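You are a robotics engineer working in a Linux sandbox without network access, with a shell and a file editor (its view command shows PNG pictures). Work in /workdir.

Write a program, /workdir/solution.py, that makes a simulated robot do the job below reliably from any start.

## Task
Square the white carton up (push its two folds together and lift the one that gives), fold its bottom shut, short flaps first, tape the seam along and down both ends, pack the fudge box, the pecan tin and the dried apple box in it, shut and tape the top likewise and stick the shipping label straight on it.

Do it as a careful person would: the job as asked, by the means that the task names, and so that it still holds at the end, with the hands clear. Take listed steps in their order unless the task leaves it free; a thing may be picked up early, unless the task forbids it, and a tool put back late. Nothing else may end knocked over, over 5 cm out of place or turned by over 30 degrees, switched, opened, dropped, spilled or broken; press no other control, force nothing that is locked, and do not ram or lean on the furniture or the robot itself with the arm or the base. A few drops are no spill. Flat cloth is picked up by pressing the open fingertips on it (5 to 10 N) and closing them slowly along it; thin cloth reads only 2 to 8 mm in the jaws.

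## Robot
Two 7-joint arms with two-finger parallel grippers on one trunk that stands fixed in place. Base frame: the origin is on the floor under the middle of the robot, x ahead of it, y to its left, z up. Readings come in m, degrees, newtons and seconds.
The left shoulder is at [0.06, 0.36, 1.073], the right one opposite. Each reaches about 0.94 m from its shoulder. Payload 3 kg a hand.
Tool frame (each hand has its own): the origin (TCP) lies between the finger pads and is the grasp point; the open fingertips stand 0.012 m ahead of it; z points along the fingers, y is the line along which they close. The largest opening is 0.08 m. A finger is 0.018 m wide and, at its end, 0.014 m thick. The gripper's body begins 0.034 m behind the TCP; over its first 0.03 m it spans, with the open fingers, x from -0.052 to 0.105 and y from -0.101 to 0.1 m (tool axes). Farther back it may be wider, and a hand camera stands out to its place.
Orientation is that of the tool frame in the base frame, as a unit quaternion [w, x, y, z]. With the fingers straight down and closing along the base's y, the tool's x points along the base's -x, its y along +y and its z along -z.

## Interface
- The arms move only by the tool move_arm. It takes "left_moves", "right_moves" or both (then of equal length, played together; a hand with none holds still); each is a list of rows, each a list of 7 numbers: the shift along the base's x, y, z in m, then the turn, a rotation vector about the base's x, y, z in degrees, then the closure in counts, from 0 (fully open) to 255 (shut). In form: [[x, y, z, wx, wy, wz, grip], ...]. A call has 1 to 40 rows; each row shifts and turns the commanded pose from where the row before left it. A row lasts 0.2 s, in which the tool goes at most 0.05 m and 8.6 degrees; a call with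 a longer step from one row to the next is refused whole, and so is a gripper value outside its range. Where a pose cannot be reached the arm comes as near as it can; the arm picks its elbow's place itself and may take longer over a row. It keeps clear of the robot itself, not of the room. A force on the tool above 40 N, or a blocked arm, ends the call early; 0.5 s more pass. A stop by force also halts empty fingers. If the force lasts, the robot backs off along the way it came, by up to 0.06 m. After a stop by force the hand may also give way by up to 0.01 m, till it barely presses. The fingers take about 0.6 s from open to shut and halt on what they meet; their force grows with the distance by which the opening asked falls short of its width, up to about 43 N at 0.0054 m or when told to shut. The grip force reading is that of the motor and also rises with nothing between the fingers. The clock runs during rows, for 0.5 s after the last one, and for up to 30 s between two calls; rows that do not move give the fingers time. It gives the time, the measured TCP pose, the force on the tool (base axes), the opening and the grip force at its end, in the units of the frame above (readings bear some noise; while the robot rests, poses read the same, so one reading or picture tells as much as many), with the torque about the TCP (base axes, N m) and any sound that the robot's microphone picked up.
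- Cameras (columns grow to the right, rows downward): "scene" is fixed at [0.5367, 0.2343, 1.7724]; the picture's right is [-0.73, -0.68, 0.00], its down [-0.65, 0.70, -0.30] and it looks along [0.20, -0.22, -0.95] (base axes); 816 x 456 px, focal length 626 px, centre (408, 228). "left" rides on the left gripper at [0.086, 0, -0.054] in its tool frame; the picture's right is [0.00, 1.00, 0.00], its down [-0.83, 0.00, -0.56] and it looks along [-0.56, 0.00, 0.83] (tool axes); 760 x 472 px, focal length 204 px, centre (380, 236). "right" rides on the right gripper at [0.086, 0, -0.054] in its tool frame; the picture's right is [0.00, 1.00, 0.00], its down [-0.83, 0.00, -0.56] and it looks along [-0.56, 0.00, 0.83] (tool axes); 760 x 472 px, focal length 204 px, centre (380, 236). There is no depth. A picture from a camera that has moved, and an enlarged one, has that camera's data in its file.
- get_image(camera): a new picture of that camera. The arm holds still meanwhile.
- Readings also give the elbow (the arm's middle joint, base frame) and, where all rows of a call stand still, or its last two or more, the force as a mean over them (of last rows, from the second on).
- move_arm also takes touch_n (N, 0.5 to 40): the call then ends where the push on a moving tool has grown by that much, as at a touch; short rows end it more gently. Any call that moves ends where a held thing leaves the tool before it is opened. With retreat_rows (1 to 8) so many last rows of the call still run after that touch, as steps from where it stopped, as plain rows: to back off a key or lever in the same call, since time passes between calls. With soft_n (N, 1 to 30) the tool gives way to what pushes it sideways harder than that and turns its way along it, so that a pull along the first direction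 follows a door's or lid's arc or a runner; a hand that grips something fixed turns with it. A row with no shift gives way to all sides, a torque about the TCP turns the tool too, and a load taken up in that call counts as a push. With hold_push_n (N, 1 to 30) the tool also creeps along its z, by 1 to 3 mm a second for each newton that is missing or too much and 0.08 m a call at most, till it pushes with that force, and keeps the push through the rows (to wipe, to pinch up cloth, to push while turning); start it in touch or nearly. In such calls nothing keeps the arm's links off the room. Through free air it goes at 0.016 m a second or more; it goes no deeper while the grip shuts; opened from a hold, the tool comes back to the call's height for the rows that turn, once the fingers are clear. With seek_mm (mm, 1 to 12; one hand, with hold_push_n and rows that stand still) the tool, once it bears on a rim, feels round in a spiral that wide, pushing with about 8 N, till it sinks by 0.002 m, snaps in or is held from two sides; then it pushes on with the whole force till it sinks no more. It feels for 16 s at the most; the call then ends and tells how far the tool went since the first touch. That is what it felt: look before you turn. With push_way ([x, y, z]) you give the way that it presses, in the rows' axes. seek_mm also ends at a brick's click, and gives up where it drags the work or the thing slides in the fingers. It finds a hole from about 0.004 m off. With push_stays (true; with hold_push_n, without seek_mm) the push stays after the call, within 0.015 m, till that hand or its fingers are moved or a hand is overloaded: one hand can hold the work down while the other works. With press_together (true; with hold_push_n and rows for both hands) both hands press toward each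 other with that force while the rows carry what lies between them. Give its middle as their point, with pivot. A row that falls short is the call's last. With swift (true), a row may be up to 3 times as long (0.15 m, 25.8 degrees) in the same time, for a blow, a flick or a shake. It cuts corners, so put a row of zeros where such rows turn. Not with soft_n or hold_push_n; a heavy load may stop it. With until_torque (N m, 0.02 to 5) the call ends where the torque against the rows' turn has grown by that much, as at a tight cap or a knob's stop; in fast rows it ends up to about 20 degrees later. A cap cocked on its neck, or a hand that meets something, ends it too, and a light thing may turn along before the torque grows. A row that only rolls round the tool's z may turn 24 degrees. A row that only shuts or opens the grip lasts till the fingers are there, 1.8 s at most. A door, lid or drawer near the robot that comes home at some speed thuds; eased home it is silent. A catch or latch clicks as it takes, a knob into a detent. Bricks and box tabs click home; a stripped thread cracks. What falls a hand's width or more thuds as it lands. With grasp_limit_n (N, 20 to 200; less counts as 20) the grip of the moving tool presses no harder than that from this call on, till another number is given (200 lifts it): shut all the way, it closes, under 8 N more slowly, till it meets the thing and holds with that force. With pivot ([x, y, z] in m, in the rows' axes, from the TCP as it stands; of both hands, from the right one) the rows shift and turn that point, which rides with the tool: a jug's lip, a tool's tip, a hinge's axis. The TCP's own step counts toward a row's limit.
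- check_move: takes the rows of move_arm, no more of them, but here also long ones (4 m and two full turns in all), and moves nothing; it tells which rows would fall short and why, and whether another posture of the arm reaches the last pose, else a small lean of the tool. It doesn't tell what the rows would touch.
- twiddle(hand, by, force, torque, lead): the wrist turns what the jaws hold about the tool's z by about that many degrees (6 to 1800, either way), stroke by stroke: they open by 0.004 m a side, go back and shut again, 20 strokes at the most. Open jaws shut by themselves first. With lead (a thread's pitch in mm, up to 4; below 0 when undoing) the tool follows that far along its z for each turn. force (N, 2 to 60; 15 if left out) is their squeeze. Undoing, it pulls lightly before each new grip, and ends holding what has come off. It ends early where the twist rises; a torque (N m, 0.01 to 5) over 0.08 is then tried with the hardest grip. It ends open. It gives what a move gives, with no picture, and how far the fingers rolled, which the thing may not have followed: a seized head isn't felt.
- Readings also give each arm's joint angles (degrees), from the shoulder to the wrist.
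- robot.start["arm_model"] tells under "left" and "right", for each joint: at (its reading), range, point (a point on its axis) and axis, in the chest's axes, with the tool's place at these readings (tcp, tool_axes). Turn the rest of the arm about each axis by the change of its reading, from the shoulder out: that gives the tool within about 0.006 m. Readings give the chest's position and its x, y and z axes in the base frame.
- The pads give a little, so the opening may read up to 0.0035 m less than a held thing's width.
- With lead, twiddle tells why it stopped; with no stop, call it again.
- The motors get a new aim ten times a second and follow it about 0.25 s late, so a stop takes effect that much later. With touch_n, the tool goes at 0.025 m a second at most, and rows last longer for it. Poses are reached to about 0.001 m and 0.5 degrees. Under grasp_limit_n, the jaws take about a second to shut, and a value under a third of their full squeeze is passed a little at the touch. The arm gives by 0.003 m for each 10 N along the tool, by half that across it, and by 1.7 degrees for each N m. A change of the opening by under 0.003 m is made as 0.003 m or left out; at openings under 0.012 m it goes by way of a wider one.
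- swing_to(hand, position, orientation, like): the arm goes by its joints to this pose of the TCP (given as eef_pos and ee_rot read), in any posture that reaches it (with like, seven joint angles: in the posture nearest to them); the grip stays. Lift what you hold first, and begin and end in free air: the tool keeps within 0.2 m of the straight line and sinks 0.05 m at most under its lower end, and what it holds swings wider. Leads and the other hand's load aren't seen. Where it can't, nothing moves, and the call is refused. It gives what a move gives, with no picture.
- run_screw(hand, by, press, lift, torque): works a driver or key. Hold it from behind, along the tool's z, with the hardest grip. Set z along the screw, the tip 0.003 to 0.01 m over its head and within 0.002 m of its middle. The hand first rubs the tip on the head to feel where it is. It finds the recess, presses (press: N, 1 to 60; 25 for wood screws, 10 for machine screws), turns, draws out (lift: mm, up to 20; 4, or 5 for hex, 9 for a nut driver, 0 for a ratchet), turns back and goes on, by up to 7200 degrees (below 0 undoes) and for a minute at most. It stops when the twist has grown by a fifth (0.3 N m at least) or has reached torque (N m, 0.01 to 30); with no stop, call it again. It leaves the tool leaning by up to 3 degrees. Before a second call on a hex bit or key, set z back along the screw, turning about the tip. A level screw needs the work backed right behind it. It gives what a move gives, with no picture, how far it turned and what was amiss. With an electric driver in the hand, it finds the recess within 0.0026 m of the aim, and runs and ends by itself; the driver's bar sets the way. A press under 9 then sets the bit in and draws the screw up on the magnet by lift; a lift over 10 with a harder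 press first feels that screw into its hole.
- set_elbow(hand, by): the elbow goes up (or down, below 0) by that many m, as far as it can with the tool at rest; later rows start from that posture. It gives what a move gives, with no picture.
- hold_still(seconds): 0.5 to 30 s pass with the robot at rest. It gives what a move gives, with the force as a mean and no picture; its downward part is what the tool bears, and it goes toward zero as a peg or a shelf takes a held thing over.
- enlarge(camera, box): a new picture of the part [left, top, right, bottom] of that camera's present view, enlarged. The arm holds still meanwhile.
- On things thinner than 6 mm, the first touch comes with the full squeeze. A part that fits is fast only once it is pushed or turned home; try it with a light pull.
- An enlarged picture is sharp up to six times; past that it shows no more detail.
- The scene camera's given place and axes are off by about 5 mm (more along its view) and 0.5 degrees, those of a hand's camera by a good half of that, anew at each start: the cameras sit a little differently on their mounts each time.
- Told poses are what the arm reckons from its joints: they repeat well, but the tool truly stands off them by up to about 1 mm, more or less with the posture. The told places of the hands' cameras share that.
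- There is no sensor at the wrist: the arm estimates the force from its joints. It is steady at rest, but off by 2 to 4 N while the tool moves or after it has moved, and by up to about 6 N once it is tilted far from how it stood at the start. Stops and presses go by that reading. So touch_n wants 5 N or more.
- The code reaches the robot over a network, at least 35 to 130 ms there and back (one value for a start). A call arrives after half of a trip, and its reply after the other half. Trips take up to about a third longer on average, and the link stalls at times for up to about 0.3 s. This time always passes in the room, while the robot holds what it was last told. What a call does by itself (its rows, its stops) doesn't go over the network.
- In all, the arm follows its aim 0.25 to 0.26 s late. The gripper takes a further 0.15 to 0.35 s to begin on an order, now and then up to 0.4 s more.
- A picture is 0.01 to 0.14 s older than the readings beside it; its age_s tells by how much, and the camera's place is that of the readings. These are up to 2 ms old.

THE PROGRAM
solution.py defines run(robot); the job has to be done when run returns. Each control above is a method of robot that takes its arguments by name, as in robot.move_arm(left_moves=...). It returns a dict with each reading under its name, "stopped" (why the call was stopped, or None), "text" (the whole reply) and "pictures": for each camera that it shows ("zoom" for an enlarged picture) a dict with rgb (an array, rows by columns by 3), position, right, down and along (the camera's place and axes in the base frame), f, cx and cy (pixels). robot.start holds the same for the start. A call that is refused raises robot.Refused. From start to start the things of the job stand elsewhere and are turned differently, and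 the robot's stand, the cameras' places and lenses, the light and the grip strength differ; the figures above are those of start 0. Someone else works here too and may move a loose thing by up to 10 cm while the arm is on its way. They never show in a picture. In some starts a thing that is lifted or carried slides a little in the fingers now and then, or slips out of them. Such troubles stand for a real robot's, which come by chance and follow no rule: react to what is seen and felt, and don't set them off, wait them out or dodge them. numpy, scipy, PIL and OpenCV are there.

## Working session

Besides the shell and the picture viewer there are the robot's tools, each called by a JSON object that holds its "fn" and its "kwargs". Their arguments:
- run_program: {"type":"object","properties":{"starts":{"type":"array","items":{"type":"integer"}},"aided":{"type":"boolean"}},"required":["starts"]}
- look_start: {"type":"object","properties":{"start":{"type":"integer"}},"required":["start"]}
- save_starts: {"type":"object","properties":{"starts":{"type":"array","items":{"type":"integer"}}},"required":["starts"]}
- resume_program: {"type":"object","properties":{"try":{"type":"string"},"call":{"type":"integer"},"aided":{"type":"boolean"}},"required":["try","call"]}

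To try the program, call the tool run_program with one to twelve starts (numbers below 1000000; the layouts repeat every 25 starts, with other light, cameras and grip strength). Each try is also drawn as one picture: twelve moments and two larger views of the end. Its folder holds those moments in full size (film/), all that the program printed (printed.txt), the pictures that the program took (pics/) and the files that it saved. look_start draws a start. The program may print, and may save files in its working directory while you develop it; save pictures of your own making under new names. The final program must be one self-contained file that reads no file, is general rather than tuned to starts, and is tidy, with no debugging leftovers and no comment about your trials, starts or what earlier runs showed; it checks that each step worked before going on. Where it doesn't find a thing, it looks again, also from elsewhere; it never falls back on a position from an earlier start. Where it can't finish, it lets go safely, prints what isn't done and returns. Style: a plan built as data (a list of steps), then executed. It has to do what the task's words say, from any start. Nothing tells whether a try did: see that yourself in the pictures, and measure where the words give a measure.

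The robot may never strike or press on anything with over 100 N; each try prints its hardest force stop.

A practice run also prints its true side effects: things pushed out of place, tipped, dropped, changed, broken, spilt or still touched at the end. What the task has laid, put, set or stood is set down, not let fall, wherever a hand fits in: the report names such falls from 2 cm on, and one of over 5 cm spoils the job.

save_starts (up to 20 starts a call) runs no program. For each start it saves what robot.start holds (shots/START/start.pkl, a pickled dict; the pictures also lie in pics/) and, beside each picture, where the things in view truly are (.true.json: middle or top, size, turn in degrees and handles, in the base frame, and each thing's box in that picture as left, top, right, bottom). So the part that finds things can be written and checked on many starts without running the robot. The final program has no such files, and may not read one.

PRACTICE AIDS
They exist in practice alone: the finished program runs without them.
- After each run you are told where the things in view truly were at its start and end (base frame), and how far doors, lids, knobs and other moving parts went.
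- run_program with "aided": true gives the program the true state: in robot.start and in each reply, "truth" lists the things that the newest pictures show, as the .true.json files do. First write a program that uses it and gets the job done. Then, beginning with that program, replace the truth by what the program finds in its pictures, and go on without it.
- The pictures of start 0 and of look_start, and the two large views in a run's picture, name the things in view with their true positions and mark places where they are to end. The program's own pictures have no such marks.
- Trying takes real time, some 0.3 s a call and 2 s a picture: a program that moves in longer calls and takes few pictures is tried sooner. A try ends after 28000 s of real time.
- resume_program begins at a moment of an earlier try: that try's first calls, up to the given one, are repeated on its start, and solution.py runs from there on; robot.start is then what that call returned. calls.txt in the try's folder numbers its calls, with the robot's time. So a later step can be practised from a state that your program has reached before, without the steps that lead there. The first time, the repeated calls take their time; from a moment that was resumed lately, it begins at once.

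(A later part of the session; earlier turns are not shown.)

{"fn": "run_program", "kwargs": {"starts": [350,351,352,353,354,355,356,357,358,359,360,361], "aided": false}}

```text
start 350: the program ran to its end; ended at 1040 s after 538 calls; force stops 0; side effects: none; picture: runs/089_start350/film.png
truly, at the start (base frame, m): fudge box middle [0.613, -0.236, 0.758], turned -86.0 degrees; white carton inside top [0.684, 0.22, 0.818], turned -93.0 degrees; pecan tin middle [0.697, -0.245, 0.771], turned 3.0 degrees; dried apple box middle [0.693, -0.442, 0.76], turned -48.0 degrees; shipping label middle [0.823, -0.25, 0.815], turned -90.0 degrees; white carton left bottom flap middle [0.645, 0.257, 0.748], turned to 0.0 degrees (shut 90.0, open 0.0); white carton front bottom flap middle [0.64, 0.222, 0.742], turned to 0.0 degrees (shut 90.0, open 0.0); white carton left wall middle [0.73, 0.253, 0.748], turned to 2.0 degrees (shut 90.0, open 0.0); blue tape gun middle [0.742, 0.438, 0.769], turned -5.0 degrees; white carton left top flap middle [0.815, 0.249, 0.748], turned to 0.0 degrees (shut 90.0, open 0.0); white carton front top flap middle [0.817, 0.214, 0.742], turned to 0.0 degrees (shut 90.0, open 0.0); white carton back bottom flap middle [0.633, 0.072, 0.751], turned to 0.0 degrees (shut 90.0, open 0.0); white carton back wall middle [0.722, 0.068, 0.751], turned to 178.0 degrees (shut 90.0, open 0.0); white carton right bottom flap middle [0.635, 0.037, 0.744], turned to -0.0 degrees (shut 90.0, open 0.0); white carton right wall middle [0.72, 0.033, 0.744], turned to 2.0 degrees (shut 90.0, open 0.0); white carton back top flap middle [0.81, 0.064, 0.751], turned to 0.0 degrees (shut 90.0, open 0.0)
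truly, at the end (base frame, m): white carton middle [0.746, 0.125, 0.792], turned -92.0 degrees; shipping label middle [0.642, 0.111, 0.845], turned -3.0 degrees; white carton right top flap middle [0.665, 0.051, 0.839], turned to 89.9 degrees (shut 90.0, open 0.0); white carton left top flap middle [0.674, 0.198, 0.839], turned to 89.9 degrees (shut 90.0, open 0.0); blue tape gun middle [0.742, 0.438, 0.769], turned -5.0 degrees; white carton right wall middle [0.665, 0.013, 0.792], turned to 87.4 degrees (shut 90.0, open 0.0); white carton left wall middle [0.673, 0.237, 0.792], turned to 87.4 degrees (shut 90.0, open 0.0); white carton back top flap middle [0.63, 0.123, 0.843], turned to 90.2 degrees (shut 90.0, open 0.0); white carton front top flap middle [0.708, 0.127, 0.843], turned to 90.2 degrees (shut 90.0, open 0.0); white carton back wall middle [0.592, 0.125, 0.792], turned to 92.6 degrees (shut 90.0, open 0.0); white carton back bottom flap middle [0.63, 0.123, 0.742], turned to 90.0 degrees (shut 90.0, open 0.0); label feeder middle [0.849, -0.25, 0.777], turned -90.0 degrees; white carton front bottom flap middle [0.708, 0.127, 0.742], turned to 90.0 degrees (shut 90.0, open 0.0)
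truly, parts that move: white carton left bottom flap turns from 90 (shut) to 0 (open) degrees: 0 at the start, 0 to 109.3 on the way, 89.7 at the end; white carton front bottom flap turns from 90 (shut) to 0 (open) degrees: 0 at the start, -2.9 to 90.3 on the way, 90 at the end; white carton left wall turns from 90 (shut) to 0 (open) degrees: 2 at the start, 2 to 94.7 on the way, 87.4 at the end; white carton left top flap turns from 90 (shut) to 0 (open) degrees: 0 at the start, -126.3 to 101 on the way, 89.9 at the end; white carton front top flap turns from 90 (shut) to 0 (open) degrees: 0 at the start, -36.2 to 90.3 on the way, 90.2 at the end; white carton back bottom flap turns from 90 (shut) to 0 (open) degrees: 0 at the start, -1.3 to 90.3 on the way, 90 at the end; white carton back wall turns from 90 (shut) to 0 (open) degrees: 178 at the start, 85.3 to 178 on the way, 92.6 at the end; white carton right bottom flap turns from 90 (shut) to 0 (open) degrees: -0 at the start, -0 to 106.7 on the way, 89.7 at the end
The carton is packed, taped and labelled.

start 351: the program ran to its end; ended at 1127 s after 569 calls; force stops 0; side effects: none; picture: runs/089_start351/film.png
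truly, at the start (base frame, m): fudge box middle [0.624, -0.191, 0.758], turned -143.0 degrees; white carton inside top [0.709, 0.248, 0.818], turned -92.0 degrees; pecan tin middle [0.819, -0.345, 0.771], turned 78.0 degrees; dried apple box middle [0.624, -0.34, 0.76], turned -170.0 degrees; shipping label middle [0.768, -0.2, 0.815], turned -109.0 degrees; white carton front bottom flap middle [0.665, 0.249, 0.742], turned to 0.0 degrees (shut 90.0, open 0.0); white carton back bottom flap middle [0.66, 0.1, 0.751], turned to 0.0 degrees (shut 90.0, open 0.0); white carton left bottom flap middle [0.67, 0.284, 0.748], turned to 0.0 degrees (shut 90.0, open 0.0); white carton right bottom flap middle [0.663, 0.064, 0.744], turned to -0.0 degrees (shut 90.0, open 0.0); white carton back wall middle [0.749, 0.097, 0.751], turned to 178.0 degrees (shut 90.0, open 0.0); white carton left wall middle [0.755, 0.282, 0.748], turned to 2.0 degrees (shut 90.0, open 0.0); white carton right wall middle [0.748, 0.061, 0.744], turned to 2.0 degrees (shut 90.0, open 0.0)
truly, at the end (base frame, m): white carton middle [0.75, 0.118, 0.792], turned -99.0 degrees; shipping label middle [0.647, 0.116, 0.845], turned -9.0 degrees; white carton right top flap middle [0.661, 0.055, 0.839], turned to 89.9 degrees (shut 90.0, open 0.0); white carton left top flap middle [0.687, 0.2, 0.839], turned to 89.9 degrees (shut 90.0, open 0.0); white carton right wall middle [0.656, 0.017, 0.792], turned to 87.4 degrees (shut 90.0, open 0.0); white carton left wall middle [0.691, 0.238, 0.792], turned to 87.4 degrees (shut 90.0, open 0.0); white carton back top flap middle [0.635, 0.13, 0.843], turned to 90.2 degrees (shut 90.0, open 0.0); blue tape gun middle [0.872, 0.458, 0.769], turned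 -34.0 degrees; white carton front top flap middle [0.713, 0.124, 0.843], turned to 90.2 degrees (shut 90.0, open 0.0); white carton back wall middle [0.598, 0.136, 0.792], turned to 92.6 degrees (shut 90.0, open 0.0); label feeder middle [0.792, -0.209, 0.777], turned -109.0 degrees
truly, parts that move: white carton front bottom flap turns from 90 (shut) to 0 (open) degrees: 0 at the start, -3.1 to 90.3 on the way, 90 at the end; white carton back bottom flap turns from 90 (shut) to 0 (open) degrees: 0 at the start, -1.5 to 90.3 on the way, 90 at the end; white carton left bottom flap turns from 90 (shut) to 0 (open) degrees: 0 at the start, 0 to 108 on the way, 89.7 at the end; white carton right bottom flap turns from 90 (shut) to 0 (open) degrees: -0 at the start, -0 to 106.4 on the way, 89.7 at the end; white carton back wall turns from 90 (shut) to 0 (open) degrees: 178 at the start, 85.5 to 178 on the way, 92.6 at the end; white carton left wall turns from 90 (shut) to 0 (open) degrees: 2 at the start, 2 to 94.5 on the way, 87.4 at the end; white carton right wall turns from 90 (shut) to 0 (open) degrees: 2 at the start, 2 to 87.4 on the way, 87.4 at the end; white carton left top flap turns from 90 (shut) to 0 (open) degrees: 0 at the start, -125.7 to 100.9 on the way, 89.9 at the end
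Could not pack the pecan tin: a move was stopped (stopped in row 2 (right hand): the held thing left the tool; the commanded pose is now the measured one).
Could not tape one half of the top: a move was stopped (stopped in row 20 (left hand): the held thing left the tool; the commanded pose is now the measured one).
Could not tape the other half of the top: a move was stopped (stopped in row 13 (left hand): the held thing left the tool; the commanded pose is now the measured one).
Could not tape the other half of the top: a move was stopped (stopped in row 4 (left hand): the held thing left the tool; the commanded pose is now the measured one).
The carton is packed, taped and labelled.

start 352: the program ran to its end; ended at 71 s after 61 calls; force stops 0; side effects: none; picture: runs/089_start352/film.png
truly, at the start (base frame, m): fudge box middle [0.629, -0.02, 0.758], turned -164.0 degrees; white carton inside top [0.524, 0.365, 0.818], turned -68.0 degrees; pecan tin middle [0.693, -0.165, 0.771], turned 56.0 degrees; dried apple box middle [0.901, -0.071, 0.76], turned 11.0 degrees; shipping label middle [0.82, 0.047, 0.815], turned -64.0 degrees; white carton left bottom flap middle [0.473, 0.383, 0.748], turned to 0.0 degrees (shut 90.0, open 0.0); white carton front bottom flap middle [0.483, 0.349, 0.742], turned to 0.0 degrees (shut 90.0, open 0.0); white carton left wall middle [0.552, 0.415, 0.748], turned to 2.0 degrees (shut 90.0, open 0.0); white carton back bottom flap middle [0.539, 0.21, 0.751], turned to 0.0 degrees (shut 90.0, open 0.0); white carton left top flap middle [0.63, 0.447, 0.748], turned to 0.0 degrees (shut 90.0, open 0.0); white carton back wall middle [0.621, 0.243, 0.751], turned to 178.0 degrees (shut 90.0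, open 0.0); white carton front top flap middle [0.647, 0.416, 0.742], turned to 0.0 degrees (shut 90.0, open 0.0); white carton right bottom flap middle [0.556, 0.179, 0.744], turned to -0.0 degrees (shut 90.0, open 0.0); white carton right wall middle [0.635, 0.211, 0.744], turned to 2.0 degrees (shut 90.0, open 0.0); white carton back top flap middle [0.704, 0.277, 0.751], turned to 0.0 degrees (shut 90.0, open 0.0); label feeder middle [0.844, 0.058, 0.777], turned -64.0 degrees
truly, at the end (base frame, m): fudge box middle [0.629, -0.02, 0.758], turned -164.0 degrees; white carton inside top [0.524, 0.365, 0.818], turned -68.0 degrees; pecan tin middle [0.693, -0.165, 0.771], turned 56.0 degrees; dried apple box middle [0.932, -0.058, 0.76], turned -12.0 degrees; shipping label middle [0.82, 0.047, 0.815], turned -64.0 degrees; white carton left top flap middle [0.63, 0.447, 0.748], turned to 0.0 degrees (shut 90.0, open 0.0); white carton front top flap middle [0.647, 0.416, 0.742], turned to 0.0 degrees (shut 90.0, open 0.0); white carton left wall middle [0.552, 0.415, 0.748], turned to 2.0 degrees (shut 90.0, open 0.0); white carton back top flap middle [0.704, 0.277, 0.751], turned to 0.0 degrees (shut 90.0, open 0.0); white carton back wall middle [0.621, 0.243, 0.751], turned to 178.0 degrees (shut 90.0, open 0.0); white carton left bottom flap middle [0.473, 0.383, 0.748], turned to 0.0 degrees (shut 90.0, open 0.0); white carton front bottom flap middle [0.483, 0.349, 0.742], turned to 0.0 degrees (shut 90.0, open 0.0); blue tape gun middle [0.6, 0.641, 0.769], turned 4.0 degrees; white carton back bottom flap middle [0.539, 0.21, 0.751], turned to 0.0 degrees (shut 90.0, open 0.0); label feeder middle [0.844, 0.058, 0.777], turned -64.0 degrees
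truly, parts that move: white carton left bottom flap turns from 90 (shut) to 0 (open) degrees: 0 at the start, 0 to 0 on the way, 0 at the end; white carton front bottom flap turns from 90 (shut) to 0 (open) degrees: 0 at the start, 0 to 0 on the way, 0 at the end; white carton left wall turns from 90 (shut) to 0 (open) degrees: 2 at the start, 2 to 2 on the way, 2 at the end; white carton back bottom flap turns from 90 (shut) to 0 (open) degrees: 0 at the start, 0 to 0 on the way, 0 at the end; white carton left top flap turns from 90 (shut) to 0 (open) degrees: 0 at the start, 0 to 0 on the way, 0 at the end; white carton back wall turns from 90 (shut) to 0 (open) degrees: 178 at the start, 178 to 178 on the way, 178 at the end; white carton front top flap turns from 90 (shut) to 0 (open) degrees: 0 at the start, 0 to 0 on the way, 0 at the end; white carton right bottom flap turns from 90 (shut) to 0 (open) degrees: -0 at the start, -0 to -0 on the way, -0 at the end
Could not make room: a move was stopped (stopped in row 2 (right hand): the held thing left the tool; the commanded pose is now the measured one).
Could not make room: the dried apple box can't be reached.
Could not make room: the dried apple box can't be reached.
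Could not make room: the dried apple box can't be reached.
Could not make room: the dried apple box can't be reached.
Could not make room: the dried apple box can't be reached.
Not done: make room; square the carton up; stand it bottom up; fold the bottom's short flaps; fold the bottom's long flaps; tape one half of the bottom; turn the carton round; tape the other half of the bottom; lay the carton on its side; stand it on its bottom; spread the top's short flaps; spread the top's long flaps; pack the fudge box; pack the pecan tin; pack the dried apple box; fold the top's short flaps; fold the top's long flaps; tape one half of the top; turn the carton round again; tape the other half of the top; lay the label on the lid; press the label down; put the tape gun back.

start 353: the program ran to its end; ended at 1096 s after 581 calls; force stops 0; side effects: none; picture: runs/089_start353/film.png
truly, at the start (base frame, m): fudge box middle [0.703, -0.184, 0.758], turned -90.0 degrees; white carton inside top [0.608, 0.314, 0.818], turned -81.0 degrees; pecan tin middle [0.62, -0.035, 0.771], turned -77.0 degrees; dried apple box middle [0.596, -0.154, 0.76], turned 66.0 degrees; shipping label middle [0.79, -0.132, 0.815], turned -90.0 degrees; white carton left bottom flap middle [0.563, 0.342, 0.748], turned to 0.0 degrees (shut 90.0, open 0.0); white carton front bottom flap middle [0.565, 0.307, 0.742], turned to 0.0 degrees (shut 90.0, open 0.0); white carton left wall middle [0.647, 0.355, 0.748], turned to 2.0 degrees (shut 90.0, open 0.0); white carton back bottom flap middle [0.587, 0.159, 0.751], turned to 0.0 degrees (shut 90.0, open 0.0); white carton right bottom flap middle [0.596, 0.125, 0.744], turned to -0.0 degrees (shut 90.0, open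 0.0); label feeder middle [0.816, -0.132, 0.777], turned -90.0 degrees; white carton back wall middle [0.675, 0.172, 0.751], turned to 178.0 degrees (shut 90.0, open 0.0); white carton left top flap middle [0.731, 0.368, 0.748], turned to 0.0 degrees (shut 90.0, open 0.0); white carton front top flap middle [0.74, 0.334, 0.742], turned to 0.0 degrees (shut 90.0, open 0.0); white carton back top flap middle [0.763, 0.185, 0.751], turned to 0.0 degrees (shut 90.0, open 0.0)
truly, at the end (base frame, m): white carton middle [0.705, 0.115, 0.792], turned -97.0 degrees; shipping label middle [0.597, 0.109, 0.845], turned -7.0 degrees; white carton right top flap middle [0.618, 0.048, 0.839], turned to 89.9 degrees (shut 90.0, open 0.0); white carton left top flap middle [0.639, 0.194, 0.839], turned to 89.9 degrees (shut 90.0, open 0.0); white carton right wall middle [0.615, 0.01, 0.792], turned to 87.4 degrees (shut 90.0, open 0.0); white carton left wall middle [0.642, 0.232, 0.792], turned to 87.4 degrees (shut 90.0, open 0.0); white carton back top flap middle [0.59, 0.122, 0.843], turned to 90.2 degrees (shut 90.0, open 0.0); white carton front top flap middle [0.667, 0.12, 0.843], turned to 90.2 degrees (shut 90.0, open 0.0); white carton back wall middle [0.552, 0.127, 0.792], turned to 92.6 degrees (shut 90.0, open 0.0); leaflet middle [0.983, 0.249, 0.873], turned -78.0 degrees; label feeder middle [0.816, -0.132, 0.777], turned -90.0 degrees; blue tape gun middle [0.764, 0.652, 0.769], turned -19.0 degrees
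truly, parts that move: white carton left bottom flap turns from 90 (shut) to 0 (open) degrees: 0 at the start, 0 to 110.3 on the way, 89.7 at the end; white carton front bottom flap turns from 90 (shut) to 0 (open) degrees: 0 at the start, -2.7 to 90.3 on the way, 90 at the end; white carton left wall turns from 90 (shut) to 0 (open) degrees: 2 at the start, 2 to 92.6 on the way, 87.4 at the end; white carton back bottom flap turns from 90 (shut) to 0 (open) degrees: 0 at the start, -1.6 to 90.3 on the way, 90 at the end; white carton right bottom flap turns from 90 (shut) to 0 (open) degrees: -0 at the start, -0 to 107.2 on the way, 89.7 at the end; white carton back wall turns from 90 (shut) to 0 (open) degrees: 178 at the start, 87.4 to 178 on the way, 92.6 at the end; white carton left top flap turns from 90 (shut) to 0 (open) degrees: 0 at the start, -127.2 to 101.3 on the way, 89.9 at the end; white carton front top flap turns from 90 (shut) to 0 (open) degrees: 0 at the start, -36.5 to 90.3 on the way, 90.2 at the end
Could not make room: the fudge box has not come down flat.
The carton is packed, taped and labelled.

start 354: the program ran to its end; ended at 1006 s after 529 calls; force stops 0; side effects: none; picture: runs/089_start354/film.png
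truly, at the start (base frame, m): fudge box middle [0.615, -0.163, 0.758], turned -93.0 degrees; white carton inside top [0.717, 0.188, 0.818], turned -97.0 degrees; pecan tin middle [0.81, -0.303, 0.771], turned -7.0 degrees; dried apple box middle [0.56, -0.269, 0.76], turned 176.0 degrees; shipping label middle [0.822, -0.202, 0.815], turned -97.0 degrees; white carton left bottom flap middle [0.681, 0.227, 0.748], turned to 0.0 degrees (shut 90.0, open 0.0); white carton front bottom flap middle [0.673, 0.193, 0.742], turned to 0.0 degrees (shut 90.0, open 0.0); white carton left wall middle [0.766, 0.217, 0.748], turned to 2.0 degrees (shut 90.0, open 0.0); white carton back bottom flap middle [0.656, 0.044, 0.751], turned to 0.0 degrees (shut 90.0, open 0.0); white carton left top flap middle [0.85, 0.208, 0.748], turned to 0.0 degrees (shut 90.0, open 0.0); white carton back wall middle [0.744, 0.034, 0.751], turned to 178.0 degrees (shut 90.0, open 0.0); white carton front top flap middle [0.85, 0.172, 0.742], turned to 0.0 degrees (shut 90.0, open 0.0); white carton right wall middle [0.74, -0.001, 0.744], turned to 2.0 degrees (shut 90.0, open 0.0); white carton back top flap middle [0.832, 0.023, 0.751], turned to 0.0 degrees (shut 90.0, open 0.0); white carton right top flap middle [0.824, -0.011, 0.744], turned to -0.0 degrees (shut 90.0, open 0.0)
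truly, at the end (base frame, m): white carton middle [0.746, 0.12, 0.792], turned -93.0 degrees; shipping label middle [0.641, 0.107, 0.845], turned -4.0 degrees; white carton right top flap middle [0.664, 0.047, 0.839], turned to 89.9 degrees (shut 90.0, open 0.0); white carton left top flap middle [0.675, 0.194, 0.839], turned to 89.9 degrees (shut 90.0, open 0.0); white carton right wall middle [0.664, 0.009, 0.792], turned to 87.4 degrees (shut 90.0, open 0.0); white carton left wall middle [0.675, 0.232, 0.792], turned to 87.4 degrees (shut 90.0, open 0.0); white carton back top flap middle [0.631, 0.119, 0.843], turned to 90.2 degrees (shut 90.0, open 0.0); white carton front top flap middle [0.708, 0.122, 0.843], turned to 90.2 degrees (shut 90.0, open 0.0); blue tape gun middle [0.83, 0.489, 0.769], turned -13.0 degrees; white carton back wall middle [0.593, 0.121, 0.792], turned to 92.6 degrees (shut 90.0, open 0.0); label feeder middle [0.848, -0.205, 0.777], turned -97.0 degrees
truly, parts that move: white carton left bottom flap turns from 90 (shut) to 0 (open) degrees: 0 at the start, 0 to 106.9 on the way, 89.7 at the end; white carton front bottom flap turns from 90 (shut) to 0 (open) degrees: 0 at the start, -3.2 to 90.3 on the way, 90 at the end; white carton left wall turns from 90 (shut) to 0 (open) degrees: 2 at the start, 2 to 94.6 on the way, 87.4 at the end; white carton back bottom flap turns from 90 (shut) to 0 (open) degrees: 0 at the start, -1.4 to 90.3 on the way, 90 at the end; white carton left top flap turns from 90 (shut) to 0 (open) degrees: 0 at the start, -126.1 to 101.1 on the way, 89.9 at the end; white carton back wall turns from 90 (shut) to 0 (open) degrees: 178 at the start, 85.4 to 178 on the way, 92.6 at the end; white carton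 front top flap turns from 90 (shut) to 0 (open) degrees: 0 at the start, -36.2 to 90.3 on the way, 90.2 at the end; white carton right wall turns from 90 (shut) to 0 (open) degrees: 2 at the start, 2 to 87.5 on the way, 87.4 at the end
Could not tape one half of the bottom: the tape gun has not come down flat.
The carton is packed, taped and labelled.

start 355: the program ran to its end; ended at 1021 s after 535 calls; force stops 0; side effects: none; picture: runs/089_start355/film.png
truly, at the start (base frame, m): fudge box middle [0.596, -0.203, 0.758], turned 36.0 degrees; white carton inside top [0.717, 0.199, 0.818], turned -96.0 degrees; pecan tin middle [0.799, -0.164, 0.771], turned -176.0 degrees; dried apple box middle [0.595, -0.376, 0.76], turned -44.0 degrees; shipping label middle [0.806, -0.283, 0.815], turned -96.0 degrees; white carton left bottom flap middle [0.68, 0.238, 0.748], turned to 0.0 degrees (shut 90.0, open 0.0); white carton front bottom flap middle [0.673, 0.204, 0.742], turned to 0.0 degrees (shut 90.0, open 0.0); white carton back bottom flap middle [0.657, 0.055, 0.751], turned to 0.0 degrees (shut 90.0, open 0.0); white carton left wall middle [0.765, 0.229, 0.748], turned to 2.0 degrees (shut 90.0, open 0.0); white carton right bottom flap middle [0.658, 0.019, 0.744], turned to -0.0 degrees (shut 90.0, open 0.0); white carton back wall middle [0.746, 0.045, 0.751], turned to 178.0 degrees (shut 90.0, open 0.0); white carton right wall middle [0.742, 0.01, 0.744], turned to 2.0 degrees (shut 90.0, open 0.0)
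truly, at the end (base frame, m): white carton middle [0.751, 0.127, 0.792], turned -90.0 degrees; shipping label middle [0.645, 0.11, 0.845], turned -1.0 degrees; white carton right top flap middle [0.672, 0.051, 0.839], turned to 89.9 degrees (shut 90.0, open 0.0); white carton left wall middle [0.675, 0.237, 0.792], turned to 87.4 degrees (shut 90.0, open 0.0); white carton right wall middle [0.673, 0.013, 0.792], turned to 87.4 degrees (shut 90.0, open 0.0); blue tape gun middle [0.806, 0.411, 0.769], turned -11.0 degrees; white carton back top flap middle [0.635, 0.122, 0.843], turned to 90.2 degrees (shut 90.0, open 0.0); white carton front top flap middle [0.713, 0.128, 0.843], turned to 90.2 degrees (shut 90.0, open 0.0); white carton left bottom flap middle [0.676, 0.198, 0.745], turned to 89.7 degrees (shut 90.0, open 0.0); white carton back wall middle [0.597, 0.122, 0.792], turned to 92.6 degrees (shut 90.0, open 0.0); label feeder middle [0.832, -0.285, 0.777], turned -96.0 degrees; white carton front bottom flap middle [0.713, 0.128, 0.742], turned to 90.0 degrees (shut 90.0, open 0.0)
truly, parts that move: white carton left bottom flap turns from 90 (shut) to 0 (open) degrees: 0 at the start, 0 to 108.6 on the way, 89.7 at the end; white carton front bottom flap turns from 90 (shut) to 0 (open) degrees: 0 at the start, -3.2 to 90.3 on the way, 90 at the end; white carton back bottom flap turns from 90 (shut) to 0 (open) degrees: 0 at the start, -1.3 to 90.3 on the way, 90 at the end; white carton left wall turns from 90 (shut) to 0 (open) degrees: 2 at the start, 2 to 94.3 on the way, 87.4 at the end; white carton right bottom flap turns from 90 (shut) to 0 (open) degrees: -0 at the start, -0 to 106.2 on the way, 89.7 at the end; white carton back wall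 turns from 90 (shut) to 0 (open) degrees: 178 at the start, 85.7 to 178 on the way, 92.6 at the end; white carton right wall turns from 90 (shut) to 0 (open) degrees: 2 at the start, 2 to 94.3 on the way, 87.4 at the end; white carton left top flap turns from 90 (shut) to 0 (open) degrees: 0 at the start, -127.5 to 101 on the way, 89.9 at the end
The carton is packed, taped and labelled.

start 356: the program ran to its end; ended at 1202 s after 608 calls; force stops 0; side effects: none; picture: runs/089_start356/film.png
truly, at the start (base frame, m): fudge box middle [0.694, -0.095, 0.758], turned -122.0 degrees; white carton inside top [0.597, 0.328, 0.818], turned -61.0 degrees; pecan tin middle [0.701, 0.02, 0.771], turned -169.0 degrees; dried apple box middle [0.828, -0.119, 0.76], turned 141.0 degrees; shipping label middle [0.856, 0.036, 0.815], turned -61.0 degrees; white carton left bottom flap middle [0.545, 0.338, 0.748], turned to 0.0 degrees (shut 90.0, open 0.0); white carton left wall middle [0.619, 0.38, 0.748], turned to 2.0 degrees (shut 90.0, open 0.0); white carton front bottom flap middle [0.559, 0.306, 0.742], turned to 0.0 degrees (shut 90.0, open 0.0); white carton left top flap middle [0.693, 0.422, 0.748], turned to 0.0 degrees (shut 90.0, open 0.0); white carton front top flap middle [0.713, 0.393, 0.742], turned to 0.0 degrees (shut 90.0, open 0.0); white carton back bottom flap middle [0.632, 0.175, 0.751], turned to 0.0 degrees (shut 90.0, open 0.0); white carton back wall middle [0.71, 0.219, 0.751], turned to 178.0 degrees (shut 90.0, open 0.0); blue tape gun middle [0.709, 0.618, 0.769], turned 8.0 degrees; white carton right bottom flap middle [0.653, 0.147, 0.744], turned to -0.0 degrees (shut 90.0, open 0.0); label feeder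 middle [0.879, 0.049, 0.777], turned -61.0 degrees; white carton back top flap middle [0.787, 0.262, 0.751], turned to 0.0 degrees (shut 90.0, open 0.0)
truly, at the end (base frame, m): white carton middle [0.741, 0.194, 0.792], turned -90.0 degrees; shipping label middle [0.636, 0.177, 0.845], turned -1.0 degrees; white carton right top flap middle [0.662, 0.118, 0.839], turned to 89.9 degrees (shut 90.0, open 0.0); white carton left top flap middle [0.666, 0.265, 0.839], turned to 89.9 degrees (shut 90.0, open 0.0); white carton right wall middle [0.663, 0.08, 0.792], turned to 87.4 degrees (shut 90.0, open 0.0); white carton left wall middle [0.665, 0.304, 0.792], turned to 87.4 degrees (shut 90.0, open 0.0); white carton back top flap middle [0.625, 0.189, 0.843], turned to 90.2 degrees (shut 90.0, open 0.0); white carton front top flap middle [0.703, 0.195, 0.843], turned to 90.2 degrees (shut 90.0, open 0.0); blue tape gun middle [0.711, 0.617, 0.769], turned 8.0 degrees; white carton back wall middle [0.587, 0.189, 0.792], turned to 92.6 degrees (shut 90.0, open 0.0); white carton back bottom flap middle [0.625, 0.189, 0.742], turned to 90.0 degrees (shut 90.0, open 0.0); white carton front bottom flap middle [0.703, 0.195, 0.742], turned to 90.0 degrees (shut 90.0, open 0.0); leaflet middle [1.049, 0.373, 0.873], turned -79.0 degrees; label feeder middle [0.879, 0.049, 0.777], turned -61.0 degrees
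truly, parts that move: white carton left bottom flap turns from 90 (shut) to 0 (open) degrees: 0 at the start, 0 to 108 on the way, 89.7 at the end; white carton left wall turns from 90 (shut) to 0 (open) degrees: 2 at the start, 2 to 93.6 on the way, 87.4 at the end; white carton front bottom flap turns from 90 (shut) to 0 (open) degrees: 0 at the start, -3.4 to 90.3 on the way, 90 at the end; white carton left top flap turns from 90 (shut) to 0 (open) degrees: 0 at the start, -126.2 to 101.1 on the way, 89.9 at the end; white carton front top flap turns from 90 (shut) to 0 (open) degrees: 0 at the start, -36.1 to 90.3 on the way, 90.2 at the end; white carton back bottom flap turns from 90 (shut) to 0 (open) degrees: 0 at the start, -1.6 to 90.3 on the way, 90 at the end; white carton back wall turns from 90 (shut) to 0 (open) degrees: 178 at the start, 86.4 to 178 on the way, 92.6 at the end; white carton right bottom flap turns from 90 (shut) to 0 (open) degrees: -0 at the start, -0 to 107 on the way, 89.7 at the end
The carton is packed, taped and labelled.

start 357: the program ran to its end; ended at 1042 s after 532 calls; force stops 0; side effects: none; picture: runs/089_start357/film.png
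truly, at the start (base frame, m): fudge box middle [0.704, -0.075, 0.758], turned -59.0 degrees; white carton inside top [0.648, 0.241, 0.818], turned -85.0 degrees; pecan tin middle [0.902, 0.202, 0.771], turned -104.0 degrees; dried apple box middle [0.696, -0.199, 0.76], turned -162.0 degrees; shipping label middle [0.849, -0.073, 0.815], turned -120.0 degrees; white carton left bottom flap middle [0.605, 0.272, 0.748], turned to 0.0 degrees (shut 90.0, open 0.0); white carton front bottom flap middle [0.604, 0.237, 0.742], turned to 0.0 degrees (shut 90.0, open 0.0); white carton left wall middle [0.689, 0.28, 0.748], turned to 2.0 degrees (shut 90.0, open 0.0); white carton back bottom flap middle [0.618, 0.087, 0.751], turned to 0.0 degrees (shut 90.0, open 0.0); white carton left top flap middle [0.774, 0.288, 0.748], turned to 0.0 degrees (shut 90.0, open 0.0); white carton back wall middle [0.707, 0.096, 0.751], turned to 178.0 degrees (shut 90.0, open 0.0); white carton front top flap middle [0.781, 0.253, 0.742], turned to 0.0 degrees (shut 90.0, open 0.0); white carton back top flap middle [0.795, 0.104, 0.751], turned to 0.0 degrees (shut 90.0, open 0.0)
truly, at the end (base frame, m): white carton middle [0.733, 0.165, 0.792], turned -98.0 degrees; shipping label middle [0.626, 0.16, 0.845], turned -8.0 degrees; white carton right top flap middle [0.644, 0.1, 0.839], turned to 89.9 degrees (shut 90.0, open 0.0); white carton left top flap middle [0.668, 0.245, 0.839], turned to 89.9 degrees (shut 90.0, open 0.0); white carton left wall middle [0.672, 0.283, 0.792], turned to 87.4 degrees (shut 90.0, open 0.0); white carton right wall middle [0.64, 0.062, 0.792], turned to 87.4 degrees (shut 90.0, open 0.0); blue tape gun middle [0.742, 0.56, 0.769], turned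 -24.0 degrees; white carton back top flap middle [0.618, 0.175, 0.843], turned to 90.2 degrees (shut 90.0, open 0.0); white carton front top flap middle [0.695, 0.171, 0.843], turned to 90.2 degrees (shut 90.0, open 0.0); white carton back wall middle [0.58, 0.18, 0.792], turned to 92.6 degrees (shut 90.0, open 0.0); label feeder middle [0.872, -0.086, 0.777], turned -120.0 degrees
truly, parts that move: white carton left bottom flap turns from 90 (shut) to 0 (open) degrees: 0 at the start, 0 to 108 on the way, 89.7 at the end; white carton front bottom flap turns from 90 (shut) to 0 (open) degrees: 0 at the start, -4 to 90.3 on the way, 90 at the end; white carton left wall turns from 90 (shut) to 0 (open) degrees: 2 at the start, 2 to 94 on the way, 87.4 at the end; white carton back bottom flap turns from 90 (shut) to 0 (open) degrees: 0 at the start, -1.4 to 90.3 on the way, 90 at the end; white carton left top flap turns from 90 (shut) to 0 (open) degrees: 0 at the start, -126.6 to 101 on the way, 89.9 at the end; white carton back wall turns from 90 (shut) to 0 (open) degrees: 178 at the start, 86 to 178 on the way, 92.6 at the end; white carton front top flap turns from 90 (shut) to 0 (open) degrees: 0 at the start, -36.2 to 90.3 on the way, 90.2 at the end; white carton back top flap turns from 90 (shut) to 0 (open) degrees: 0 at the start, -17.1 to 90.3 on the way, 90.2 at the end
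The carton is packed, taped and labelled.

start 358: the program ran to its end; ended at 996 s after 523 calls; force stops 0; side effects: none; picture: runs/089_start358/film.png
truly, at the start (base frame, m): fudge box middle [0.795, -0.384, 0.758], turned -105.0 degrees; white carton inside top [0.64, 0.161, 0.818], turned -84.0 degrees; pecan tin middle [0.655, -0.159, 0.771], turned -134.0 degrees; dried apple box middle [0.663, -0.307, 0.76], turned -121.0 degrees; shipping label middle [0.794, -0.209, 0.815], turned -72.0 degrees; white carton left bottom flap middle [0.596, 0.191, 0.748], turned to 0.0 degrees (shut 90.0, open 0.0); white carton front bottom flap middle [0.596, 0.156, 0.742], turned to 0.0 degrees (shut 90.0, open 0.0); white carton left wall middle [0.681, 0.2, 0.748], turned to 2.0 degrees (shut 90.0, open 0.0); white carton right bottom flap middle [0.62, -0.028, 0.744], turned to -0.0 degrees (shut 90.0, open 0.0); white carton back bottom flap middle [0.612, 0.007, 0.751], turned to 0.0 degrees (shut 90.0, open 0.0); label feeder middle [0.819, -0.201, 0.777], turned -72.0 degrees; white carton left top flap middle [0.765, 0.209, 0.748], turned to 0.0 degrees (shut 90.0, open 0.0); white carton back wall middle [0.7, 0.016, 0.751], turned to 178.0 degrees (shut 90.0, open 0.0); white carton front top flap middle [0.773, 0.175, 0.742], turned to 0.0 degrees (shut 90.0, open 0.0); white carton right wall middle [0.704, -0.019, 0.744], turned to 2.0 degrees (shut 90.0, open 0.0); white carton back top flap middle [0.789, 0.026, 0.751], turned to 0.0 degrees (shut 90.0, open 0.0)
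truly, at the end (base frame, m): white carton middle [0.756, 0.133, 0.792], turned -93.0 degrees; shipping label middle [0.65, 0.123, 0.845], turned -4.0 degrees; white carton left top flap middle [0.685, 0.208, 0.839], turned to 89.9 degrees (shut 90.0, open 0.0); white carton right top flap middle [0.674, 0.061, 0.839], turned to 89.9 degrees (shut 90.0, open 0.0); white carton left wall middle [0.686, 0.246, 0.792], turned to 87.4 degrees (shut 90.0, open 0.0); white carton right wall middle [0.673, 0.023, 0.792], turned to 87.4 degrees (shut 90.0, open 0.0); white carton front top flap middle [0.718, 0.135, 0.843], turned to 90.2 degrees (shut 90.0, open 0.0); white carton back top flap middle [0.641, 0.133, 0.843], turned to 90.2 degrees (shut 90.0, open 0.0); blue tape gun middle [0.844, 0.504, 0.769], turned -2.0 degrees; white carton back wall middle [0.603, 0.135, 0.792], turned to 92.6 degrees (shut 90.0, open 0.0); label feeder middle [0.819, -0.201, 0.777], turned -72.0 degrees; white carton front bottom flap middle [0.718, 0.135, 0.742], turned to 90.0 degrees (shut 90.0, open 0.0); white carton back bottom flap middle [0.641, 0.133, 0.742], turned to 90.0 degrees (shut 90.0, open 0.0); leaflet middle [0.988, 0.175, 0.873], turned -93.0 degrees
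truly, parts that move: white carton left bottom flap turns from 90 (shut) to 0 (open) degrees: 0 at the start, 0 to 111 on the way, 89.7 at the end; white carton front bottom flap turns from 90 (shut) to 0 (open) degrees: 0 at the start, -2.5 to 90.3 on the way, 90 at the end; white carton left wall turns from 90 (shut) to 0 (open) degrees: 2 at the start, 2 to 93.3 on the way, 87.4 at the end; white carton right bottom flap turns from 90 (shut) to 0 (open) degrees: -0 at the start, -0 to 106.9 on the way, 89.7 at the end; white carton back bottom flap turns from 90 (shut) to 0 (open) degrees: 0 at the start, -1.2 to 90.3 on the way, 90 at the end; white carton left top flap turns from 90 (shut) to 0 (open) degrees: 0 at the start, -126.1 to 101 on the way, 89.9 at the end; white carton back wall turns from 90 (shut) to 0 (open) degrees: 178 at the start, 86.7 to 178 on the way, 92.6 at the end; white carton front top flap turns from 90 (shut) to 0 (open) degrees: 0 at the start, -35.8 to 90.3 on the way, 90.2 at the end
The carton is packed, taped and labelled.

start 359: the program ran to its end; ended at 1249 s after 622 calls; force stops 0; side effects: none; picture: runs/089_start359/film.png
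truly, at the start (base frame, m): fudge box middle [0.588, -0.221, 0.758], turned -84.0 degrees; white carton inside top [0.715, 0.224, 0.818], turned -105.0 degrees; pecan tin middle [0.805, -0.27, 0.771], turned 52.0 degrees; dried apple box middle [0.698, -0.265, 0.76], turned -170.0 degrees; shipping label middle [0.834, -0.15, 0.815], turned -89.0 degrees; white carton front bottom flap middle [0.672, 0.235, 0.742], turned to 0.0 degrees (shut 90.0, open 0.0); white carton left bottom flap middle [0.685, 0.268, 0.748], turned to 0.0 degrees (shut 90.0, open 0.0); white carton back bottom flap middle [0.634, 0.09, 0.751], turned to 0.0 degrees (shut 90.0, open 0.0); white carton right bottom flap middle [0.629, 0.055, 0.744], turned to -0.0 degrees (shut 90.0, open 0.0); white carton left wall middle [0.767, 0.247, 0.748], turned to 2.0 degrees (shut 90.0, open 0.0); white carton back wall middle [0.72, 0.068, 0.751], turned to 178.0 degrees (shut 90.0, open 0.0); white carton right wall middle [0.711, 0.033, 0.744], turned to 2.0 degrees (shut 90.0, open 0.0); white carton left top flap middle [0.849, 0.225, 0.748], turned to 0.0 degrees (shut 90.0, open 0.0); white carton front top flap middle [0.844, 0.19, 0.742], turned to 0.0 degrees (shut 90.0, open 0.0); white carton back top flap middle [0.806, 0.045, 0.751], turned to 0.0 degrees (shut 90.0, open 0.0)
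truly, at the end (base frame, m): white carton middle [0.74, 0.124, 0.792], turned -92.0 degrees; shipping label middle [0.636, 0.111, 0.845], turned -3.0 degrees; white carton right top flap middle [0.659, 0.051, 0.839], turned to 89.9 degrees (shut 90.0, open 0.0); white carton left top flap middle [0.668, 0.198, 0.839], turned to 89.9 degrees (shut 90.0, open 0.0); white carton right wall middle [0.658, 0.013, 0.792], turned to 87.4 degrees (shut 90.0, open 0.0); white carton left wall middle [0.668, 0.236, 0.792], turned to 87.4 degrees (shut 90.0, open 0.0); white carton back top flap middle [0.625, 0.123, 0.843], turned to 90.2 degrees (shut 90.0, open 0.0); blue tape gun middle [0.749, 0.537, 0.769], turned -4.0 degrees; white carton front top flap middle [0.702, 0.126, 0.843], turned to 90.2 degrees (shut 90.0, open 0.0); white carton back wall middle [0.586, 0.124, 0.792], turned to 92.6 degrees (shut 90.0, open 0.0); label feeder middle [0.86, -0.15, 0.777], turned -89.0 degrees; white carton back bottom flap middle [0.624, 0.123, 0.742], turned to 90.0 degrees (shut 90.0, open 0.0); white carton front bottom flap middle [0.702, 0.126, 0.742], turned to 90.0 degrees (shut 90.0, open 0.0)
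truly, parts that move: white carton front bottom flap turns from 90 (shut) to 0 (open) degrees: 0 at the start, -3 to 90.3 on the way, 90 at the end; white carton left bottom flap turns from 90 (shut) to 0 (open) degrees: 0 at the start, 0 to 107.4 on the way, 89.7 at the end; white carton back bottom flap turns from 90 (shut) to 0 (open) degrees: 0 at the start, -1.3 to 90.3 on the way, 90 at the end; white carton right bottom flap turns from 90 (shut) to 0 (open) degrees: -0 at the start, -0 to 105.7 on the way, 89.7 at the end; white carton left wall turns from 90 (shut) to 0 (open) degrees: 2 at the start, 2 to 95 on the way, 87.4 at the end; white carton back wall turns from 90 (shut) to 0 (open) degrees: 178 at the start, 85 to 178 on the way, 92.6 at the end; white carton right wall turns from 90 (shut) to 0 (open) degrees: 2 at the start, 2 to 95 on the way, 87.4 at the end; white carton left top flap turns from 90 (shut) to 0 (open) degrees: 0 at the start, -125.9 to 101.3 on the way, 89.9 at the end
Could not tape the other half of the top: a move was stopped (stopped in row 12 (left hand): the held thing left the tool; the commanded pose is now the measured one).
Could not tape the other half of the top: a move was stopped (stopped in row 10 (left hand): the held thing left the tool; the commanded pose is now the measured one).
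Could not put the tape gun back: a move was stopped (stopped in row 8 (left hand): the held thing left the tool; the commanded pose is now the measured one).
The carton is packed, taped and labelled.

start 360: the program ran to its end; ended at 981 s after 529 calls; force stops 0; side effects: none; picture: runs/089_start360/film.png
truly, at the start (base frame, m): fudge box middle [0.633, -0.282, 0.758], turned 72.0 degrees; white carton inside top [0.684, 0.137, 0.818], turned -103.0 degrees; pecan tin middle [0.803, -0.396, 0.771], turned -93.0 degrees; dried apple box middle [0.589, -0.49, 0.76], turned 102.0 degrees; shipping label middle [0.771, -0.23, 0.815], turned -104.0 degrees; white carton left bottom flap middle [0.652, 0.18, 0.748], turned to 0.0 degrees (shut 90.0, open 0.0); white carton front bottom flap middle [0.641, 0.147, 0.742], turned to 0.0 degrees (shut 90.0, open 0.0); white carton back bottom flap middle [0.608, 0.0, 0.751], turned to 0.0 degrees (shut 90.0, open 0.0); white carton left wall middle [0.735, 0.161, 0.748], turned to 2.0 degrees (shut 90.0, open 0.0); white carton right bottom flap middle [0.604, -0.035, 0.744], turned to -0.0 degrees (shut 90.0, open 0.0); white carton back wall middle [0.694, -0.019, 0.751], turned to 178.0 degrees (shut 90.0, open 0.0); white carton right wall middle [0.686, -0.054, 0.744], turned to 2.0 degrees (shut 90.0, open 0.0); label feeder middle [0.796, -0.236, 0.777], turned -104.0 degrees; white carton left top flap middle [0.818, 0.143, 0.748], turned to 0.0 degrees (shut 90.0, open 0.0); white carton front top flap middle [0.814, 0.107, 0.742], turned to 0.0 degrees (shut 90.0, open 0.0); white carton back top flap middle [0.781, -0.039, 0.751], turned to 0.0 degrees (shut 90.0, open 0.0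)
truly, at the end (base frame, m): white carton middle [0.773, 0.124, 0.792], turned -89.0 degrees; shipping label middle [0.67, 0.102, 0.845], turned 1.0 degrees; white carton left top flap middle [0.696, 0.193, 0.839], turned to 89.9 degrees (shut 90.0, open 0.0); white carton right top flap middle [0.696, 0.045, 0.839], turned to 89.9 degrees (shut 90.0, open 0.0); white carton left wall middle [0.693, 0.231, 0.792], turned to 87.4 degrees (shut 90.0, open 0.0); white carton right wall middle [0.698, 0.007, 0.792], turned to 87.4 degrees (shut 90.0, open 0.0); white carton back top flap middle [0.657, 0.115, 0.843], turned to 90.2 degrees (shut 90.0, open 0.0); white carton front top flap middle [0.734, 0.123, 0.843], turned to 90.2 degrees (shut 90.0, open 0.0); label feeder middle [0.796, -0.236, 0.777], turned -104.0 degrees; white carton back wall middle [0.619, 0.114, 0.792], turned to 92.6 degrees (shut 90.0, open 0.0); blue tape gun middle [0.908, 0.344, 0.769], turned -22.0 degrees; white carton front bottom flap middle [0.734, 0.123, 0.742], turned to 90.0 degrees (shut 90.0, open 0.0)
truly, parts that move: white carton left bottom flap turns from 90 (shut) to 0 (open) degrees: 0 at the start, 0 to 108.6 on the way, 89.7 at the end; white carton front bottom flap turns from 90 (shut) to 0 (open) degrees: 0 at the start, -3.3 to 90.3 on the way, 90 at the end; white carton back bottom flap turns from 90 (shut) to 0 (open) degrees: 0 at the start, -1.2 to 90.3 on the way, 90 at the end; white carton left wall turns from 90 (shut) to 0 (open) degrees: 2 at the start, 2 to 94.5 on the way, 87.4 at the end; white carton right bottom flap turns from 90 (shut) to 0 (open) degrees: -0 at the start, -0 to 105.2 on the way, 89.7 at the end; white carton back wall turns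 from 90 (shut) to 0 (open) degrees: 178 at the start, 85.5 to 178 on the way, 92.6 at the end; white carton right wall turns from 90 (shut) to 0 (open) degrees: 2 at the start, 2 to 87.5 on the way, 87.4 at the end; white carton left top flap turns from 90 (shut) to 0 (open) degrees: 0 at the start, -125.6 to 101.2 on the way, 89.9 at the end
The carton is packed, taped and labelled.

start 361: the program ran to its end; ended at 1060 s after 544 calls; force stops 0; side effects: none; picture: runs/089_start361/film.png
truly, at the start (base frame, m): fudge box middle [0.7, -0.147, 0.758], turned -40.0 degrees; white carton inside top [0.729, 0.366, 0.818], turned -104.0 degrees; pecan tin middle [0.871, 0.015, 0.771], turned -132.0 degrees; dried apple box middle [0.774, -0.267, 0.76], turned -175.0 degrees; shipping label middle [0.924, -0.132, 0.815], turned -98.0 degrees; white carton back bottom flap middle [0.65, 0.231, 0.751], turned to 0.0 degrees (shut 90.0, open 0.0); white carton front bottom flap middle [0.686, 0.376, 0.742], turned to 0.0 degrees (shut 90.0, open 0.0); white carton left bottom flap middle [0.698, 0.41, 0.748], turned to 0.0 degrees (shut 90.0, open 0.0); white carton right bottom flap middle [0.646, 0.196, 0.744], turned to -0.0 degrees (shut 90.0, open 0.0); label feeder middle [0.95, -0.136, 0.777], turned -98.0 degrees
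truly, at the end (base frame, m): white carton middle [0.78, 0.067, 0.792], turned -93.0 degrees; shipping label middle [0.672, 0.053, 0.845], turned -3.0 degrees; white carton right top flap middle [0.698, -0.006, 0.839], turned to 89.9 degrees (shut 90.0, open 0.0); white carton left top flap middle [0.709, 0.141, 0.839], turned to 89.9 degrees (shut 90.0, open 0.0); white carton right wall middle [0.698, -0.044, 0.792], turned to 87.4 degrees (shut 90.0, open 0.0); white carton left wall middle [0.709, 0.179, 0.792], turned to 87.4 degrees (shut 90.0, open 0.0); white carton back top flap middle [0.665, 0.066, 0.843], turned to 90.2 degrees (shut 90.0, open 0.0); white carton front top flap middle [0.742, 0.069, 0.843], turned to 90.2 degrees (shut 90.0, open 0.0); white carton back wall middle [0.627, 0.068, 0.792], turned to 92.6 degrees (shut 90.0, open 0.0); white carton left bottom flap middle [0.709, 0.141, 0.745], turned to 89.7 degrees (shut 90.0, open 0.0); white carton back bottom flap middle [0.665, 0.066, 0.742], turned to 90.0 degrees (shut 90.0, open 0.0); blue tape gun middle [0.868, 0.557, 0.769], turned 0.0 degrees; white carton front bottom flap middle [0.742, 0.069, 0.742], turned to 90.0 degrees (shut 90.0, open 0.0); label feeder middle [0.95, -0.136, 0.777], turned -98.0 degrees; leaflet middle [1.099, 0.171, 0.873], turned -96.0 degrees
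truly, parts that move: white carton back bottom flap turns from 90 (shut) to 0 (open) degrees: 0 at the start, -1.9 to 90.3 on the way, 90 at the end; white carton front bottom flap turns from 90 (shut) to 0 (open) degrees: 0 at the start, -4.1 to 90.3 on the way, 90 at the end; white carton left bottom flap turns from 90 (shut) to 0 (open) degrees: 0 at the start, 0 to 106.7 on the way, 89.7 at the end; white carton right bottom flap turns from 90 (shut) to 0 (open) degrees: -0 at the start, -0 to 105.8 on the way, 89.7 at the end; white carton left wall turns from 90 (shut) to 0 (open) degrees: 2 at the start, 2 to 93.8 on the way, 87.4 at the end; white carton back wall turns from 90 (shut) to 0 (open) degrees: 178 at the start, 86.2 to 178 on the way, 92.6 at the end; white carton left top flap turns from 90 (shut) to 0 (open) degrees: 0 at the start, -125.5 to 101.1 on the way, 89.9 at the end; white carton front top flap turns from 90 (shut) to 0 (open) degrees: 0 at the start, -36.2 to 90.3 on the way, 90.2 at the end
The carton is packed, taped and labelled.
```

```bash
cd /workdir && cp solution.py dev/final_089.py; ls runs/089_start352 runs/089_start352/pics | head -50 | tr '\n' ' '; head -24 runs/089_start352/calls.txt | tr '\n' ';'; echo; for d in $(ls -d runs/*_start* | awk -F'start' '$2%25==2' | tail -9); do echo "== $d"; [ -f $d/trace.txt ] && grep -m3 "take:.*transfer" $d/trace.txt | cut -c1-150; grep -c "Could not" $d/printed.txt $d/log.txt 2>/dev/null | tr '\n' ' '; done; sed -n '/^class Arm/,/^class Rig/p' src/a_base.py | sed -n '/def slack/,/def follow/p'
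```

```text
runs/089_start352: calls.txt film film.png pics printed.txt solution.py  runs/089_start352/pics: 000_left.json 000_left.png 000_right.json 000_right.png 000_scene.json 000_scene.png 002_left.json 002_left.png 003_right.json 003_right.png 010_right.json 010_right.png 012_right.json 012_right.png 027_left.json 027_left.png 028_right.json 028_right.png 031_left.json 031_left.png 032_right.json 032_right.png 034_left.json 034_left.png 035_right.json 035_right.png 039_left.json 039_left.png 040_right.json 040_right.png 046_left.json 046_left.png 047_right.json 047_right.png 052_left.json 052_left.png 053_right.json 053_right.png 059_left.json 059_left.png 060_right.json 1 3.4 s move_arm;2 3.5 s get_image;3 3.9 s get_image;4 10.8 s move_arm;5 12.9 s swing_to;6 14.8 s swing_to;7 18.5 s move_arm;8 18.6 s get_image;9 21.7 s move_arm;10 21.7 s get_image;11 24.9 s move_arm;12 28.7 s move_arm;13 29.8 s move_arm;14 30.6 s move_arm;15 31.8 s move_arm;16 32.5 s move_arm;17 33.3 s move_arm;18 34.5 s move_arm;19 35.6 s move_arm;20 37.4 s move_arm;21 39.5 s move_arm;22 39.6 s get_image;23 39.9 s get_image;24 42.4 s move_arm;
== runs/042_start2
runs/042_start2/printed.txt:0 runs/042_start2/log.txt:0 == runs/067_start102
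12 23s mo take:1376<transfer:1412 |r p[903 -88 34] w80.1 F[-1 -2 1] q[13 84 13 39 46 18 91] 
13 26s mo take:1378<transfer:1412 |r p[903 -89 35] w53.6 F[-1 -2 2] q[13 84 14 39 46 18 90] 
14 27s mo take:1383<transfer:1412 |r p[903 -89 54] w53.6 F[2 -1 -1] q[12 80 14 45 47 17 90] 
runs/067_start102/printed.txt:0 runs/067_start102/log.txt:1 == runs/071_start1002
11 26s mo take:1391<transfer:1427 |r p[902 -89 35] w80.0 F[-1 0 -0] q[11 86 16 36 43 26 86] 
12 29s mo take:1393<transfer:1427 |r p[902 -90 36] w54.5 F[-4 1 4] q[10 85 16 37 44 25 86] 
13 30s mo take:1398<transfer:1427 |r p[901 -89 55] w54.3 F[-1 2 -2] q[10 80 16 43 45 24 84] 
runs/071_start1002/printed.txt:0 runs/071_start1002/log.txt:3 == runs/072_start1102
10 25s mo take:1392<transfer:1430 |r p[904 -86 35] w80.0 F[2 -2 0] q[13 85 13 37 46 19 90] 
11 27s mo take:1394<transfer:1430 |r p[904 -87 36] w53.8 F[2 -1 1] q[13 85 13 37 46 19 90] 
12 28s mo take:1399<transfer:1430 |r p[904 -87 55] w53.8 F[2 -0 -2] q[12 80 14 44 48 18 89] 
runs/072_start1102/printed.txt:0 runs/072_start1102/log.txt:0 == runs/073_start152
10 27s mo take:1397<transfer:1445 |r p[904 -89 36] w79.9 F[1 -1 1] q[13 84 13 39 47 18 90] 
11 30s mo take:1399<transfer:1445 |r p[904 -89 37] w53.5 F[2 0 4] q[13 84 13 39 47 18 90] 
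12 31s mo take:1404<transfer:1445 |r p[903 -89 55] w53.5 F[1 -2 -1] q[12 80 14 45 48 17 89] 
runs/073_start152/printed.txt:0 runs/073_start152/log.txt:2 == runs/078_start177
10 25s mo take:1407<transfer:1455 |r p[904 -88 36] w80.0 F[1 -2 3] q[13 85 13 38 46 19 91] 
11 28s mo take:1409<transfer:1455 |r p[904 -88 36] w53.3 F[0 1 4] q[13 85 13 38 46 19 91] 
12 29s mo take:1414<transfer:1455 |r p[904 -88 55] w53.3 F[0 -1 -0] q[12 80 13 44 47 18 89] 
runs/078_start177/printed.txt:0 runs/078_start177/log.txt:2 == runs/083_start302
runs/083_start302/printed.txt:3 == runs/089_start352
runs/089_start352/printed.txt:6     def slack(self, pose):
        """How much farther the arm could stretch at this pose."""
        x, y, z = ((self.shoulder - pose.backed(0.21).p) @ pose.R).T
        return 0.718 - np.hypot(np.hypot(x, y) - 0.088, z)

    def drawn_in(self, pose):
        """The pose, moved level toward the shoulder if it would stretch the arm out."""
        return pose.moved(unit((self.shoulder - pose.backed(0.21).p) * (1, 1, 0)) * max(0, 0.012 - self.slack(pose)))


def between(start, end, long_way=False):
    """Poses that tip the tool over by the shortest way and roll it the short or the long way round."""
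    axis = np.cross(start.R[:, 2], end.R[:, 2])
    tilt = math.degrees(math.atan2(np.linalg.norm(axis), start.R[:, 2] @ end.R[:, 2]))
    axis = unit(axis) if tilt > 1e-3 else X
    roll = rotvec((rot(axis, tilt) @ start.R).T @ end.R)[2]
    roll -= 360 * np.sign(roll) * long_way
    count = int(max(np.linalg.norm(end.p - start.p) / 0.045, math.hypot(tilt, roll) / 8.3)) + 1
    return [Pose(start.p + (end.p - start.p) * part, rot(axis, tilt * part) @ start.R @ rot(Z, roll * part), end.w)
            for part in np.arange(1, count + 1) / count]


def line(poses):
    return [pose for start, end in zip(poses, poses[1:]) for pose in between(start, end)]


def over(start, goal, height=0.28):
    """The corners of a way to the goal that keeps at least so high."""
    return [pose.moved(Z * (height - pose.p[2])) for pose in (start, goal) if pose.p[2] < height - 0.01] + [goal]


class Rig:
```

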